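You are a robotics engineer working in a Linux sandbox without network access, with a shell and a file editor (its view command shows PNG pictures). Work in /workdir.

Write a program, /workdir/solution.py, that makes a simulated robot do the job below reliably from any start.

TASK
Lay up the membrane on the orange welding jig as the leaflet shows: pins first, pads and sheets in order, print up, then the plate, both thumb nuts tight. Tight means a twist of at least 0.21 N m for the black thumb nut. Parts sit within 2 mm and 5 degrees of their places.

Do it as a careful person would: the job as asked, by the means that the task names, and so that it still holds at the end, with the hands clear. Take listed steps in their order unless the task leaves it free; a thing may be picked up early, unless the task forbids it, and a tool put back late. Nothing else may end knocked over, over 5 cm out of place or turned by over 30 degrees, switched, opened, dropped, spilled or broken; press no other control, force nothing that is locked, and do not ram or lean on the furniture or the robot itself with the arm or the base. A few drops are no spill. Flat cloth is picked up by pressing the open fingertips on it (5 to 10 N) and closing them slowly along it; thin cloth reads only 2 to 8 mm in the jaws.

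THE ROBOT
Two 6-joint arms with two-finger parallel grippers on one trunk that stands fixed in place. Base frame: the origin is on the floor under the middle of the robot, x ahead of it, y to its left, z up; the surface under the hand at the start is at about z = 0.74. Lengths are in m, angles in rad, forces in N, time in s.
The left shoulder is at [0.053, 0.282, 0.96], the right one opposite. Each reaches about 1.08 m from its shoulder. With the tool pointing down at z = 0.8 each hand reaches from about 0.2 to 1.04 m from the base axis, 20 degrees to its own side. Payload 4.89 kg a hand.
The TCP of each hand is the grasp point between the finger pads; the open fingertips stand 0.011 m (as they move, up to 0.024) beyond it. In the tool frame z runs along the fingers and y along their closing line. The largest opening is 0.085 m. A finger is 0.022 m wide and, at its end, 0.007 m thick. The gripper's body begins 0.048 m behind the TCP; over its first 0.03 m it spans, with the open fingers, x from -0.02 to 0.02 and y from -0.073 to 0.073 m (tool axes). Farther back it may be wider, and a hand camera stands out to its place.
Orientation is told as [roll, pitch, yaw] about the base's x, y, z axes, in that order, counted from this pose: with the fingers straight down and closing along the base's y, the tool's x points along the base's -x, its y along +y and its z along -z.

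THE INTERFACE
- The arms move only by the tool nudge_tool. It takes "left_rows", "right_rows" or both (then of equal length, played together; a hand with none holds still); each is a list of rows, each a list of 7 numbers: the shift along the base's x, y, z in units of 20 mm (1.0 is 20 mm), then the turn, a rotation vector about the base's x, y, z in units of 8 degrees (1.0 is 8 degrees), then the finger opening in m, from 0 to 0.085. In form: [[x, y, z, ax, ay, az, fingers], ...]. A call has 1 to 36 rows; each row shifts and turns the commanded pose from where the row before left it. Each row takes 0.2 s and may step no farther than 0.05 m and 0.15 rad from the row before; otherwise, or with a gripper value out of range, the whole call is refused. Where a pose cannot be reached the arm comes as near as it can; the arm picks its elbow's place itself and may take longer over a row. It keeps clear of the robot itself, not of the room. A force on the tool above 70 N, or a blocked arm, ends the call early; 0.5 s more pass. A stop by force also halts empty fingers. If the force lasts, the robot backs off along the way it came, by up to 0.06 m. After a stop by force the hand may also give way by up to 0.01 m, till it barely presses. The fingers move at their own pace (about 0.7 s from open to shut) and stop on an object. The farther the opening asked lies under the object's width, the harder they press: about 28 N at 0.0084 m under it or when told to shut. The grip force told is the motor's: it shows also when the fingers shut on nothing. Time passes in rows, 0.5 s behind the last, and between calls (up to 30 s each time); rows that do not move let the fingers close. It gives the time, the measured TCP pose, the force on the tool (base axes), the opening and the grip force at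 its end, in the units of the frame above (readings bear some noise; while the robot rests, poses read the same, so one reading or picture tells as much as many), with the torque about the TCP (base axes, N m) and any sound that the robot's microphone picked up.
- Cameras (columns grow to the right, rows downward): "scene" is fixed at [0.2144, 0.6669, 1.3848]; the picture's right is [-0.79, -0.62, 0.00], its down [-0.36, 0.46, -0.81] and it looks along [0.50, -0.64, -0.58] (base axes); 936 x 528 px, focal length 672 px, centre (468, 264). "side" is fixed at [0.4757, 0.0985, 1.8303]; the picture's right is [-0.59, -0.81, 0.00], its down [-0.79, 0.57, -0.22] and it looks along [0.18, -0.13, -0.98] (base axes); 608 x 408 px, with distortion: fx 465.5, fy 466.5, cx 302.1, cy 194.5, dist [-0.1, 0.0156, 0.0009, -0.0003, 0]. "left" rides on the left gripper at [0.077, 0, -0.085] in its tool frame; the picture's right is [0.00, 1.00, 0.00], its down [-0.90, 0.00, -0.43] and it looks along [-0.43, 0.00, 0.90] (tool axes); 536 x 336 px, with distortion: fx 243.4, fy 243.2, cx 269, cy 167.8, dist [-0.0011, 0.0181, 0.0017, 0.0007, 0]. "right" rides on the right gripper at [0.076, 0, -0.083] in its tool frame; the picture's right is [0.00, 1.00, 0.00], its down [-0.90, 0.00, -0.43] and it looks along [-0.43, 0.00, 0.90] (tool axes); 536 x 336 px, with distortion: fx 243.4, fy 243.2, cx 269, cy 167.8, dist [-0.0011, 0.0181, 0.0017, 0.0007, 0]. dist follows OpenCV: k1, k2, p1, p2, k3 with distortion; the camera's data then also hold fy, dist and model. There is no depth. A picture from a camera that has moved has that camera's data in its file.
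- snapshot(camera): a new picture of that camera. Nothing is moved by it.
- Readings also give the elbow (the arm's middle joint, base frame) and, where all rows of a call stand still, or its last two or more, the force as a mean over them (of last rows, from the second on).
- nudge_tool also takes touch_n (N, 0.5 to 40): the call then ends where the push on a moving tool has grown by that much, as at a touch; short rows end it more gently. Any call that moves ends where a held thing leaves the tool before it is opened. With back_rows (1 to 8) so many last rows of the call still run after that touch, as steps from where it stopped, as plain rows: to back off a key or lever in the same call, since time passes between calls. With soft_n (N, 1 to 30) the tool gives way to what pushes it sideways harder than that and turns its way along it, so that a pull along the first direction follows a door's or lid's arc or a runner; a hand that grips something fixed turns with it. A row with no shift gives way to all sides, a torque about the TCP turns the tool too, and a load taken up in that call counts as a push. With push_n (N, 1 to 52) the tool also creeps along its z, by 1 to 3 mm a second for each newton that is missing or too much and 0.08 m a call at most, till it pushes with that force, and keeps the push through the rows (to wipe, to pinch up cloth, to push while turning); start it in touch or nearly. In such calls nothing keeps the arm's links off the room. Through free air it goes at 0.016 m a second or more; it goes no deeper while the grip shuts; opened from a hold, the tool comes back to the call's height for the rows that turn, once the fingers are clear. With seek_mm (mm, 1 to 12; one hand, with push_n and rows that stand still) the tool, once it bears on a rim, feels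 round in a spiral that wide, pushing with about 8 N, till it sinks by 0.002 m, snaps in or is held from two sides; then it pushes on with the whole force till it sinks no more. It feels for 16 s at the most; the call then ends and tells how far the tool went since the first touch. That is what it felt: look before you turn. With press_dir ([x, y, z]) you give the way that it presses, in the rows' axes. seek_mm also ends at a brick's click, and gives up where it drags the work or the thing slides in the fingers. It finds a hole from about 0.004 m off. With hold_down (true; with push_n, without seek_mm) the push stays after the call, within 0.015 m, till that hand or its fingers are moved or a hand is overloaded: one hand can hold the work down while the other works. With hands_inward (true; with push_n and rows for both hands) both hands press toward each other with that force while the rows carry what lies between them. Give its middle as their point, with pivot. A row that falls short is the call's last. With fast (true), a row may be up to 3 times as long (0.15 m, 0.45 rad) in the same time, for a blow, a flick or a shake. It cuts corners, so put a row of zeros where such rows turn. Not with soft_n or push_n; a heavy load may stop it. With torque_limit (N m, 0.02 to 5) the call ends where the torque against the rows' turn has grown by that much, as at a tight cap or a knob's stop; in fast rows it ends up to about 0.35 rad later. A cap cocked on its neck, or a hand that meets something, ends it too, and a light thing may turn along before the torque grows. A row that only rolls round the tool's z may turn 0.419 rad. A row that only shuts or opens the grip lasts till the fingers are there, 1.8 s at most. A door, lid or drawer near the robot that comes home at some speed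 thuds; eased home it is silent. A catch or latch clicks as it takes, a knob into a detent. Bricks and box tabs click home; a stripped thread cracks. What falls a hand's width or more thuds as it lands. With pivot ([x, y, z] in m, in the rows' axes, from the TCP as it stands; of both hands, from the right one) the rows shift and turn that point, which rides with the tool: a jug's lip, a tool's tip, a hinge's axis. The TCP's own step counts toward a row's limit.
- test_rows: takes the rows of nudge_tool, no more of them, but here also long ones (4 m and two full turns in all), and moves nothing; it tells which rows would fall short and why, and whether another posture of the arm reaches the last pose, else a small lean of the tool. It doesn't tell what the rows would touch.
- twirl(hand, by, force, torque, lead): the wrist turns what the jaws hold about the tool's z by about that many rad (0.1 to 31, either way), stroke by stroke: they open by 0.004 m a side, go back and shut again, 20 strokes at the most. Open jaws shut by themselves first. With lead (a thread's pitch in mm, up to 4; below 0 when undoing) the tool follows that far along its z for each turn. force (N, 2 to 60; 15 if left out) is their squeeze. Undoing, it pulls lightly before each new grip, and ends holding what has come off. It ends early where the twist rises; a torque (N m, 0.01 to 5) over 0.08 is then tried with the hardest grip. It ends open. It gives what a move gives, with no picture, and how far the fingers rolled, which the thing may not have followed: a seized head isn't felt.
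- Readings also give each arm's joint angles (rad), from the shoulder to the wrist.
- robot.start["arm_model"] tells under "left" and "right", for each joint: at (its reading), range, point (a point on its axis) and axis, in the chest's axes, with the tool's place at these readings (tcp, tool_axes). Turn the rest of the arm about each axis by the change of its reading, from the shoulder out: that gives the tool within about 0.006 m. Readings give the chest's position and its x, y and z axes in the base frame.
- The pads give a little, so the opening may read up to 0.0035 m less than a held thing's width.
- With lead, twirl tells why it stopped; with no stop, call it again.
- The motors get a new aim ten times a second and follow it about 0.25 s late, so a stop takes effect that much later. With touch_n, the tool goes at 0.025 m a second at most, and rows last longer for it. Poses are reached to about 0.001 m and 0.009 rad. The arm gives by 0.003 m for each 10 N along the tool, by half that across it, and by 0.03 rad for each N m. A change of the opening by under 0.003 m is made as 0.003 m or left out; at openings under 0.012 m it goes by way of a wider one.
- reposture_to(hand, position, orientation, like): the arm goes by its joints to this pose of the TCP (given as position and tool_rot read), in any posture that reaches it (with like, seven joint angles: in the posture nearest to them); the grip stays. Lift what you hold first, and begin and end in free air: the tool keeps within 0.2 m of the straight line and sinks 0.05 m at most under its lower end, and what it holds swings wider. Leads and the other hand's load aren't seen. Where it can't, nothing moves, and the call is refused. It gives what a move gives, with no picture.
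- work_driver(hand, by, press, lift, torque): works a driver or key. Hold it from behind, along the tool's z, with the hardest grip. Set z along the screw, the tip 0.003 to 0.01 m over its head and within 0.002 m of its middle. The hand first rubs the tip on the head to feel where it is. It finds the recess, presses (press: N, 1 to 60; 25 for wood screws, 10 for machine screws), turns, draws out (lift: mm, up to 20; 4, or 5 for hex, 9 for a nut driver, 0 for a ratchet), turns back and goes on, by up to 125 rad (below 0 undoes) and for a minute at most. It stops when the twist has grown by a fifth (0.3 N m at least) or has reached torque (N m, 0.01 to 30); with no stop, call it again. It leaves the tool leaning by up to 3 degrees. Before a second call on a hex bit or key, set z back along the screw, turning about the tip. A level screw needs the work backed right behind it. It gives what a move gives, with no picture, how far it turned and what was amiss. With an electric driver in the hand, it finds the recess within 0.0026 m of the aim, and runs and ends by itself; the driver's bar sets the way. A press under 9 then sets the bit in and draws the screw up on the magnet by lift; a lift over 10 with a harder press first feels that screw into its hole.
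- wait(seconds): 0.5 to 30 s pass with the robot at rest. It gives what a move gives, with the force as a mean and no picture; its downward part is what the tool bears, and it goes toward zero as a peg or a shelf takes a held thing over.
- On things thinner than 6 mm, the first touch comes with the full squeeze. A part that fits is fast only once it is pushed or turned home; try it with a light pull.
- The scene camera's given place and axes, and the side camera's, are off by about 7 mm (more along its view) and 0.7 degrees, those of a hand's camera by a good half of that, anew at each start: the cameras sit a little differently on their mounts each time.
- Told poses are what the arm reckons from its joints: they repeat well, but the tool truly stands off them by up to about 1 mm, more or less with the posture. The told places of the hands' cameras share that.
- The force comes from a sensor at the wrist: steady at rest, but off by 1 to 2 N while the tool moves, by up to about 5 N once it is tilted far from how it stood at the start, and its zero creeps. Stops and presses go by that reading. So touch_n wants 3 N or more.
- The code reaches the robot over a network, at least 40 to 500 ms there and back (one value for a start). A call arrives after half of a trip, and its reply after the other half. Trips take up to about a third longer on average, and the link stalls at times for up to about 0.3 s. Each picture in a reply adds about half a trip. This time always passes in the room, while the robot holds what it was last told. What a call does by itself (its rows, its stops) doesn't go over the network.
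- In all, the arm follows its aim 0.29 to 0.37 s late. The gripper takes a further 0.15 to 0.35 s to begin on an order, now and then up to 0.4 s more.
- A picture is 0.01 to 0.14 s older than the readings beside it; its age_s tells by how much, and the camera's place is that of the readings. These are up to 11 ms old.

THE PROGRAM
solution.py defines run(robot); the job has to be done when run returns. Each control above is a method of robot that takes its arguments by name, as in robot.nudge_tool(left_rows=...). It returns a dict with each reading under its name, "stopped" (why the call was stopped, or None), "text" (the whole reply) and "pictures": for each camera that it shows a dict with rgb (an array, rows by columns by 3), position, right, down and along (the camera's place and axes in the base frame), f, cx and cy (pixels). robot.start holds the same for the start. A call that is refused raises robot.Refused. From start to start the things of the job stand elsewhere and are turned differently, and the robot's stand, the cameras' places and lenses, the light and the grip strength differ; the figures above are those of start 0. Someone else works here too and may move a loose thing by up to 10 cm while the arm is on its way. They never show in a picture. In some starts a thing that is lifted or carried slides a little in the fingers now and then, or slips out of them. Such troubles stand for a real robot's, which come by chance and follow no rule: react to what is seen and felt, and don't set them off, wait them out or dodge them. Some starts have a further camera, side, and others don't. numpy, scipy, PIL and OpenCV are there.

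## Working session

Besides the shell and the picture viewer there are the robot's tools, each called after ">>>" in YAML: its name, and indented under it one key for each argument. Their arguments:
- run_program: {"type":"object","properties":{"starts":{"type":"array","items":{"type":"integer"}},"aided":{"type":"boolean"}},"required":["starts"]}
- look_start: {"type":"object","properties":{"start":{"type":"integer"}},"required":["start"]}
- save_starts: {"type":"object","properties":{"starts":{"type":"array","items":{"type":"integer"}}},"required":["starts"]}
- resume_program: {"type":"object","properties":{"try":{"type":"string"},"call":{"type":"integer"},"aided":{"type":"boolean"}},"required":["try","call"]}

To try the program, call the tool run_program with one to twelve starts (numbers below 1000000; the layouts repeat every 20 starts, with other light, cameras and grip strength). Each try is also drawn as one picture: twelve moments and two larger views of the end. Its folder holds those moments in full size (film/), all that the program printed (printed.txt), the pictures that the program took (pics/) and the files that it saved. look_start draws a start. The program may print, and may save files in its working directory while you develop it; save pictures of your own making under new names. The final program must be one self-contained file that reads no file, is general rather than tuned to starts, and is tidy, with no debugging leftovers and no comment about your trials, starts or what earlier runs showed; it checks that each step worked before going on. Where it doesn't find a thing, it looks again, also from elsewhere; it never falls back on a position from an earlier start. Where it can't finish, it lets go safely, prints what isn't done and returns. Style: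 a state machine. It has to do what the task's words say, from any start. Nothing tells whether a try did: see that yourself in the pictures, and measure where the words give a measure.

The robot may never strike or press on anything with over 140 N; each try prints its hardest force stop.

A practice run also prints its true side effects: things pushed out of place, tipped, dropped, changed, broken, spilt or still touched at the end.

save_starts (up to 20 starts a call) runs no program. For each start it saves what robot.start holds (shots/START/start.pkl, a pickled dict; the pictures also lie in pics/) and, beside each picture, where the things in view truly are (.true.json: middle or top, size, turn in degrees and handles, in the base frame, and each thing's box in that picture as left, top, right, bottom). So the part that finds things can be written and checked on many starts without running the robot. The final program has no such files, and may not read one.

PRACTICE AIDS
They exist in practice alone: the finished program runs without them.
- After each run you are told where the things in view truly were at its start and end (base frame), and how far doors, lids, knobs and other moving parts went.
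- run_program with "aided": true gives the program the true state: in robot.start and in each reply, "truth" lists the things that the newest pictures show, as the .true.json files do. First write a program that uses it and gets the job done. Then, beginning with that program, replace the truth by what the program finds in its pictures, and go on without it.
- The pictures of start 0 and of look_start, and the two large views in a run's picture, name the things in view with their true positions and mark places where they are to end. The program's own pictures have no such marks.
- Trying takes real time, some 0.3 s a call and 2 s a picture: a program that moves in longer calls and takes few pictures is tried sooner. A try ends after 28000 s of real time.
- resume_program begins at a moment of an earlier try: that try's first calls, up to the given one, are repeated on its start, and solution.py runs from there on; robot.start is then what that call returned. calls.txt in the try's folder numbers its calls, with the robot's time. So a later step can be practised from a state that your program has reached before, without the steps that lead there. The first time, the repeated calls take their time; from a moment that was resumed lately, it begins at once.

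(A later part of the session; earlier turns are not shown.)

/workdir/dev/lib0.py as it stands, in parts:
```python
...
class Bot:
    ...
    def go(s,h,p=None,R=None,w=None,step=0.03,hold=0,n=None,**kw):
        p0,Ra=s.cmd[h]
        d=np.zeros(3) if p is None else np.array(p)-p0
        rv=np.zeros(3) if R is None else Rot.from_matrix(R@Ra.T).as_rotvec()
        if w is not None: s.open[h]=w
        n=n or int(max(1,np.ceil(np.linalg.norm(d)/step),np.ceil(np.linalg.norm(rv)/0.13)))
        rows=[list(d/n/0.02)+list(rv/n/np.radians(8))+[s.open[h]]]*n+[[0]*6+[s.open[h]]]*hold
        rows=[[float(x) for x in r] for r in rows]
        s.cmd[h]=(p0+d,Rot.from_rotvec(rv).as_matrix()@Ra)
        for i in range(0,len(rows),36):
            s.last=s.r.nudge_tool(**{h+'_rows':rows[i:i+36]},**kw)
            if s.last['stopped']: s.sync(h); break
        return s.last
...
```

>>> run_program:
  starts: [103,105,106,108,116,53]
  aided: true

```text
start 103: the program ran to its end; ended at 1011 s after 408 calls; force stops 0; side effects: none; picture: runs/018_start103/film.png
truly, at the start (base frame, m): silicone pad middle [0.832, 0.264, 0.769], turned -89.0 degrees; green circuit sheet middle [0.914, -0.328, 0.768], turned -91.0 degrees; yellow spacer sheet middle [0.914, 0.26, 0.768], turned -89.0 degrees; white circuit sheet middle [0.75, -0.326, 0.768], turned -91.0 degrees; blue face sheet middle [0.75, 0.262, 0.768], turned -89.0 degrees; silicone pad middle [0.832, -0.33, 0.769], turned -91.0 degrees; pressure plate middle [0.942, -0.02, 0.744], turned -89.0 degrees; register pin middle [0.646, 0.213, 0.754], turned -141.0 degrees; register pin middle [0.88, -0.033, 0.758], turned -90.0 degrees; register pin middle [0.838, -0.031, 0.754], turned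 79.0 degrees; black thumb nut middle [0.684, 0.133, 0.749], turned -27.0 degrees; black thumb nut middle [0.628, -0.017, 0.749], turned -55.0 degrees; keycap middle [0.767, 0.47, 0.751], turned -85.0 degrees; keycap middle [0.814, 0.472, 0.751], turned -91.0 degrees; keycap middle [0.765, 0.524, 0.751], turned -91.0 degrees; keycap middle [0.865, 0.473, 0.751], turned -88.0 degrees
truly, at the end (base frame, m): silicone pad middle [0.77, -0.032, 0.776], turned -90.0 degrees; green circuit sheet middle [0.77, -0.033, 0.771], turned -90.0 degrees; yellow spacer sheet middle [0.77, -0.032, 0.772], turned -90.0 degrees; white circuit sheet middle [0.77, -0.033, 0.773], turned -90.0 degrees; blue face sheet middle [0.77, -0.032, 0.774], turned -90.0 degrees; silicone pad middle [0.77, -0.033, 0.769], turned -90.0 degrees; pressure plate middle [0.77, -0.032, 0.782], turned -90.0 degrees; register pin middle [0.782, 0.049, 0.77], turned 4.0 degrees; register pin middle [0.77, -0.115, 0.77], turned 129.0 degrees; black thumb nut middle [0.77, 0.075, 0.794], turned -134.0 degrees; black thumb nut middle [0.77, -0.141, 0.794], turned -25.0 degrees; keycap middle [0.767, 0.47, 0.751], turned -85.0 degrees; keycap middle [0.765, 0.524, 0.751], turned -91.0 degrees; keycap middle [0.765, 0.574, 0.751], turned -93.0 degrees; keycap middle [0.814, 0.472, 0.751], turned -91.0 degrees; keycap middle [0.766, 0.623, 0.751], turned -90.0 degrees
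[6] inspect: the white is not where it seemed to be
steps 12 t 1011 cpu 107 injected 0

start 105: the program ran to its end; ended at 1114 s after 437 calls; force stops 0; side effects: none; picture: runs/018_start105/film.png
truly, at the start (base frame, m): silicone pad middle [0.782, 0.364, 0.769], turned -89.0 degrees; green circuit sheet middle [0.864, -0.228, 0.768], turned -91.0 degrees; yellow spacer sheet middle [0.864, 0.36, 0.768], turned -89.0 degrees; white circuit sheet middle [0.7, -0.226, 0.768], turned -91.0 degrees; blue face sheet middle [0.7, 0.362, 0.768], turned -89.0 degrees; silicone pad middle [0.782, -0.23, 0.769], turned -91.0 degrees; pressure plate middle [0.887, 0.054, 0.744], turned -84.0 degrees; register pin middle [0.807, 0.182, 0.754], turned 176.0 degrees; register pin middle [0.782, 0.084, 0.754], turned 83.0 degrees; register pin middle [0.786, 0.029, 0.754], turned -56.0 degrees; black thumb nut middle [1.097, 0.223, 0.749], turned 18.0 degrees; black thumb nut middle [0.579, -0.139, 0.749], turned 151.0 degrees; keycap middle [0.717, 0.57, 0.751], turned -85.0 degrees; keycap middle [0.764, 0.572, 0.751], turned -91.0 degrees
truly, at the end (base frame, m): silicone pad middle [0.72, 0.068, 0.769], turned -90.0 degrees; green circuit sheet middle [0.72, 0.067, 0.771], turned -90.0 degrees; yellow spacer sheet middle [0.72, 0.068, 0.772], turned -90.0 degrees; white circuit sheet middle [0.72, 0.067, 0.773], turned -90.0 degrees; blue face sheet middle [0.719, 0.067, 0.774], turned -90.0 degrees; silicone pad middle [0.72, 0.068, 0.776], turned -90.0 degrees; pressure plate middle [0.72, 0.067, 0.782], turned -90.0 degrees; register pin middle [0.732, 0.149, 0.77], turned 147.0 degrees; register pin middle [0.72, -0.014,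 0.77], turned 81.0 degrees; register pin middle [0.708, 0.15, 0.77], turned -46.0 degrees; black thumb nut middle [0.72, 0.175, 0.794], turned 125.0 degrees; black thumb nut middle [0.72, -0.041, 0.794], turned 98.0 degrees; keycap middle [0.717, 0.57, 0.751], turned -85.0 degrees; keycap middle [0.715, 0.624, 0.751], turned -91.0 degrees; keycap middle [0.764, 0.572, 0.751], turned -91.0 degrees; keycap middle [0.715, 0.674, 0.751], turned -93.0 degrees
[1] insert_pin: the left arm was stopped in row 3 (left hand): the held thing left the tool; the commanded pose is
steps 12 t 1114 cpu 105 injected 0

start 106: the program ran to its end; ended at 1223 s after 440 calls; force stops 0; side effects: none; picture: runs/018_start106/film.png
truly, at the start (base frame, m): silicone pad middle [0.832, 0.264, 0.769], turned -89.0 degrees; green circuit sheet middle [0.914, -0.328, 0.768], turned -91.0 degrees; yellow spacer sheet middle [0.914, 0.26, 0.768], turned -89.0 degrees; white circuit sheet middle [0.75, -0.326, 0.768], turned -91.0 degrees; blue face sheet middle [0.75, 0.262, 0.768], turned -89.0 degrees; silicone pad middle [0.832, -0.33, 0.769], turned -91.0 degrees; pressure plate middle [0.944, -0.077, 0.744], turned -96.0 degrees; register pin middle [0.968, 0.098, 0.754], turned -165.0 degrees; register pin middle [0.88, -0.033, 0.758], turned -90.0 degrees; register pin middle [0.837, -0.147, 0.754], turned 34.0 degrees; black thumb nut middle [0.977, 0.14, 0.749], turned -12.0 degrees; black thumb nut middle [0.815, -0.2, 0.749], turned 144.0 degrees; keycap middle [0.767, 0.47, 0.751], turned -85.0 degrees; keycap middle [0.814, 0.472, 0.751], turned -91.0 degrees; keycap middle [0.765, 0.524, 0.751], turned -91.0 degrees
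truly, at the end (base frame, m): silicone pad middle [0.77, -0.032, 0.769], turned -90.0 degrees; green circuit sheet middle [0.77, -0.033, 0.771], turned -90.0 degrees; yellow spacer sheet middle [0.77, -0.033, 0.772], turned -90.0 degrees; white circuit sheet middle [0.77, -0.032, 0.773], turned -90.0 degrees; blue face sheet middle [0.77, -0.032, 0.774], turned -90.0 degrees; silicone pad middle [0.77, -0.033, 0.776], turned -90.0 degrees; pressure plate middle [0.77, -0.032, 0.782], turned -90.0 degrees; register pin middle [0.782, 0.05, 0.77], turned -35.0 degrees; register pin middle [0.758, 0.049, 0.77], turned 120.0 degrees; register pin middle [0.77, -0.114, 0.77], turned 84.0 degrees; black thumb nut middle [0.77, 0.075, 0.794], turned 86.0 degrees; black thumb nut middle [0.77, -0.141, 0.794], turned 119.0 degrees; keycap middle [0.767, 0.47, 0.751], turned -85.0 degrees; keycap middle [0.765, 0.524, 0.751], turned -91.0 degrees; keycap middle [0.765, 0.574, 0.751], turned -93.0 degrees; keycap middle [0.814, 0.472, 0.751], turned -91.0 degrees
steps 12 t 1222 cpu 119 injected 0

start 108: the program ran to its end; ended at 348 s after 211 calls; force stops 0; side effects: none; picture: runs/018_start108/film.png
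truly, at the start (base frame, m): silicone pad middle [0.682, 0.264, 0.769], turned -89.0 degrees; green circuit sheet middle [0.764, -0.328, 0.768], turned -91.0 degrees; yellow spacer sheet middle [0.764, 0.26, 0.768], turned -89.0 degrees; white circuit sheet middle [0.6, -0.326, 0.768], turned -91.0 degrees; blue face sheet middle [0.6, 0.262, 0.768], turned -89.0 degrees; silicone pad middle [0.682, -0.33, 0.769], turned -91.0 degrees; pressure plate middle [0.79, -0.014, 0.744], turned -87.0 degrees; register pin middle [0.693, 0.052, 0.745], turned 93.0 degrees; register pin middle [0.73, -0.033, 0.758], turned -90.0 degrees; register pin middle [0.73, -0.075, 0.758], turned -90.0 degrees; black thumb nut middle [0.723, 0.097, 0.749], turned -99.0 degrees; black thumb nut middle [0.486, -0.292, 0.749], turned -158.0 degrees; keycap middle [0.664, 0.472, 0.751], turned -91.0 degrees; keycap middle [0.617, 0.47, 0.751], turned -85.0 degrees; keycap middle [0.715, 0.473, 0.751], turned -88.0 degrees; keycap middle [0.763, 0.471, 0.751], turned -88.0 degrees
truly, at the end (base frame, m): silicone pad middle [0.682, 0.264, 0.769], turned -89.0 degrees; green circuit sheet middle [0.764, -0.328, 0.768], turned -91.0 degrees; yellow spacer sheet middle [0.764, 0.26, 0.768], turned -89.0 degrees; white circuit sheet middle [0.6, -0.326, 0.768], turned -91.0 degrees; blue face sheet middle [0.6, 0.262, 0.768], turned -89.0 degrees; silicone pad middle [0.682, -0.33, 0.769], turned -91.0 degrees; pressure plate middle [0.79, -0.014, 0.744], turned -87.0 degrees; register pin middle [0.49, 0.048, 0.745], turned 180.0 degrees; register pin middle [0.632, 0.05, 0.77], turned -30.0 degrees; register pin middle [0.62, -0.114, 0.77], turned -59.0 degrees; black thumb nut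 middle [0.723, 0.097, 0.749], turned -99.0 degrees; black thumb nut middle [0.486, -0.292, 0.749], turned -158.0 degrees; keycap middle [0.617, 0.47, 0.751], turned -85.0 degrees; keycap middle [0.615, 0.524, 0.751], turned -91.0 degrees; keycap middle [0.664, 0.472, 0.751], turned -91.0 degrees; keycap middle [0.615, 0.574, 0.751], turned -93.0 degrees
[2] inspect: the right arm was unable to reach its aim
[2] inspect: the right arm was unable to reach its aim
[2] inspect: the right arm was unable to reach its aim
[2] inspect: the right arm was unable to reach its aim
[2] inspect: the right arm was unable to reach its aim
[2] inspect: the right arm was unable to reach its aim
[2] inspect: the right arm was unable to reach its aim
[2] inspect: the right arm was unable to reach its aim
[2] Not done: pin, pad, green, yellow, white, blue, pad, plate, nut, nut
steps 2 t 348 cpu 40 injected 0

start 116: the program ran to its end; ended at 1761 s after 819 calls; force stops 0; side effects: none; picture: runs/018_start116/film.png
truly, at the start (base frame, m): silicone pad middle [0.732, 0.414, 0.769], turned -89.0 degrees; green circuit sheet middle [0.814, -0.178, 0.768], turned -91.0 degrees; yellow spacer sheet middle [0.814, 0.41, 0.768], turned -89.0 degrees; white circuit sheet middle [0.65, -0.176, 0.768], turned -91.0 degrees; blue face sheet middle [0.65, 0.412, 0.768], turned -89.0 degrees; silicone pad middle [0.732, -0.18, 0.769], turned -91.0 degrees; pressure plate middle [0.86, 0.106, 0.744], turned -86.0 degrees; register pin middle [0.775, 0.205, 0.754], turned 169.0 degrees; register pin middle [0.78, 0.117, 0.758], turned -90.0 degrees; register pin middle [0.78, 0.075, 0.758], turned -90.0 degrees; black thumb nut middle [0.786, 0.014, 0.749],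 turned -79.0 degrees; keycap middle [0.667, 0.62, 0.751], turned -85.0 degrees; keycap middle [0.714, 0.622, 0.751], turned -91.0 degrees; keycap middle [0.765, 0.623, 0.751], turned -88.0 degrees; keycap middle [0.665, 0.674, 0.751], turned -91.0 degrees; keycap middle [0.813, 0.621, 0.751], turned -88.0 degrees
truly, at the end (base frame, m): silicone pad middle [0.67, 0.118, 0.769], turned -90.0 degrees; green circuit sheet middle [0.67, 0.117, 0.771], turned -90.0 degrees; yellow spacer sheet middle [0.67, 0.117, 0.772], turned -90.0 degrees; white circuit sheet middle [0.67, 0.117, 0.773], turned -90.0 degrees; blue face sheet middle [0.651, 0.453, 0.768], turned -87.0 degrees; silicone pad middle [0.732, -0.18, 0.769], turned -91.0 degrees; pressure plate middle [0.86, 0.106, 0.744], turned -86.0 degrees; register pin middle [0.682, 0.199, 0.77], turned -162.0 degrees; register pin middle [0.67, 0.035, 0.77], turned -123.0 degrees; register pin middle [0.658, 0.2, 0.77], turned -90.0 degrees; black thumb nut middle [0.732, 0.459, 0.749], turned 87.0 degrees; black thumb nut middle [0.786, 0.014, 0.749], turned -79.0 degrees; keycap middle [0.667, 0.62, 0.751], turned -85.0 degrees; keycap middle [0.665, 0.674, 0.751], turned -91.0 degrees; keycap middle [0.714, 0.622, 0.751], turned -91.0 degrees; keycap middle [0.665, 0.724, 0.751], turned -93.0 degrees
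[7] lay_layer: the blue does not go over the studs
[7] lay_layer: the blue does not go over the studs
[7] lay_layer: the blue does not go over the studs
[7] lay_layer: the blue does not go over the studs
[7] lay_layer: the blue does not go over the studs
[7] lay_layer: the blue does not go over the studs
[7] lay_layer: the blue does not go over the studs
[7] lay_layer: the blue does not go over the studs
[7] lay_layer: the blue does not go over the studs
[7] Not done: blue, pad, plate, nut, nut
steps 7 t 1761 cpu 390 injected 0

start 53: the program ran to its end; ended at 1055 s after 378 calls; force stops 0; side effects: none; picture: runs/018_start53/film.png
truly, at the start (base frame, m): silicone pad middle [0.732, 0.414, 0.769], turned -89.0 degrees; green circuit sheet middle [0.814, -0.178, 0.768], turned -91.0 degrees; yellow spacer sheet middle [0.814, 0.41, 0.768], turned -89.0 degrees; white circuit sheet middle [0.65, -0.176, 0.768], turned -91.0 degrees; blue face sheet middle [0.65, 0.412, 0.768], turned -89.0 degrees; silicone pad middle [0.732, -0.18, 0.769], turned -91.0 degrees; pressure plate middle [0.85, 0.093, 0.744], turned -89.0 degrees; register pin middle [0.499, 0.307, 0.754], turned 111.0 degrees; register pin middle [0.78, 0.117, 0.758], turned -90.0 degrees; register pin middle [0.511, -0.07, 0.754], turned -85.0 degrees; black thumb nut middle [0.566, 0.258, 0.749], turned -86.0 degrees; black thumb nut middle [0.539, -0.184, 0.749], turned 33.0 degrees; keycap middle [0.714, 0.622, 0.751], turned -91.0 degrees; keycap middle [0.667, 0.62, 0.751], turned -85.0 degrees; keycap middle [0.765, 0.623, 0.751], turned -88.0 degrees; leaflet middle [1.013, 0.134, 0.873], turned -88.0 degrees
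truly, at the end (base frame, m): silicone pad middle [0.671, 0.118, 0.776], turned -90.0 degrees; green circuit sheet middle [0.67, 0.117, 0.771], turned -90.0 degrees; yellow spacer sheet middle [0.671, 0.117, 0.772], turned -90.0 degrees; white circuit sheet middle [0.67, 0.117, 0.773], turned -90.0 degrees; blue face sheet middle [0.671, 0.117, 0.774], turned -90.0 degrees; silicone pad middle [0.67, 0.117, 0.769], turned -90.0 degrees; pressure plate middle [0.669, 0.118, 0.782], turned -90.0 degrees; register pin middle [0.67, 0.035, 0.77], turned -33.0 degrees; black thumb nut middle [0.67, 0.225, 0.794], turned 161.0 degrees; black thumb nut middle [0.67, 0.009, 0.794], turned -33.0 degrees; keycap middle [0.667, 0.62, 0.751], turned -85.0 degrees; keycap middle [0.714, 0.622, 0.751], turned -91.0 degrees; keycap middle [0.665, 0.724, 0.751], turned -93.0 degrees; keycap middle [0.765, 0.623, 0.751], turned -88.0 degrees; keycap middle [0.763, 0.671, 0.751], turned -87.0 degrees; keycap tray middle [0.74, 0.697, 0.745], turned -90.0 degrees
[7] check_layer: the blue is not seen on the stack
[7] choose: no blue can be gripped
steps 12 t 1055 cpu 99 injected 0
```

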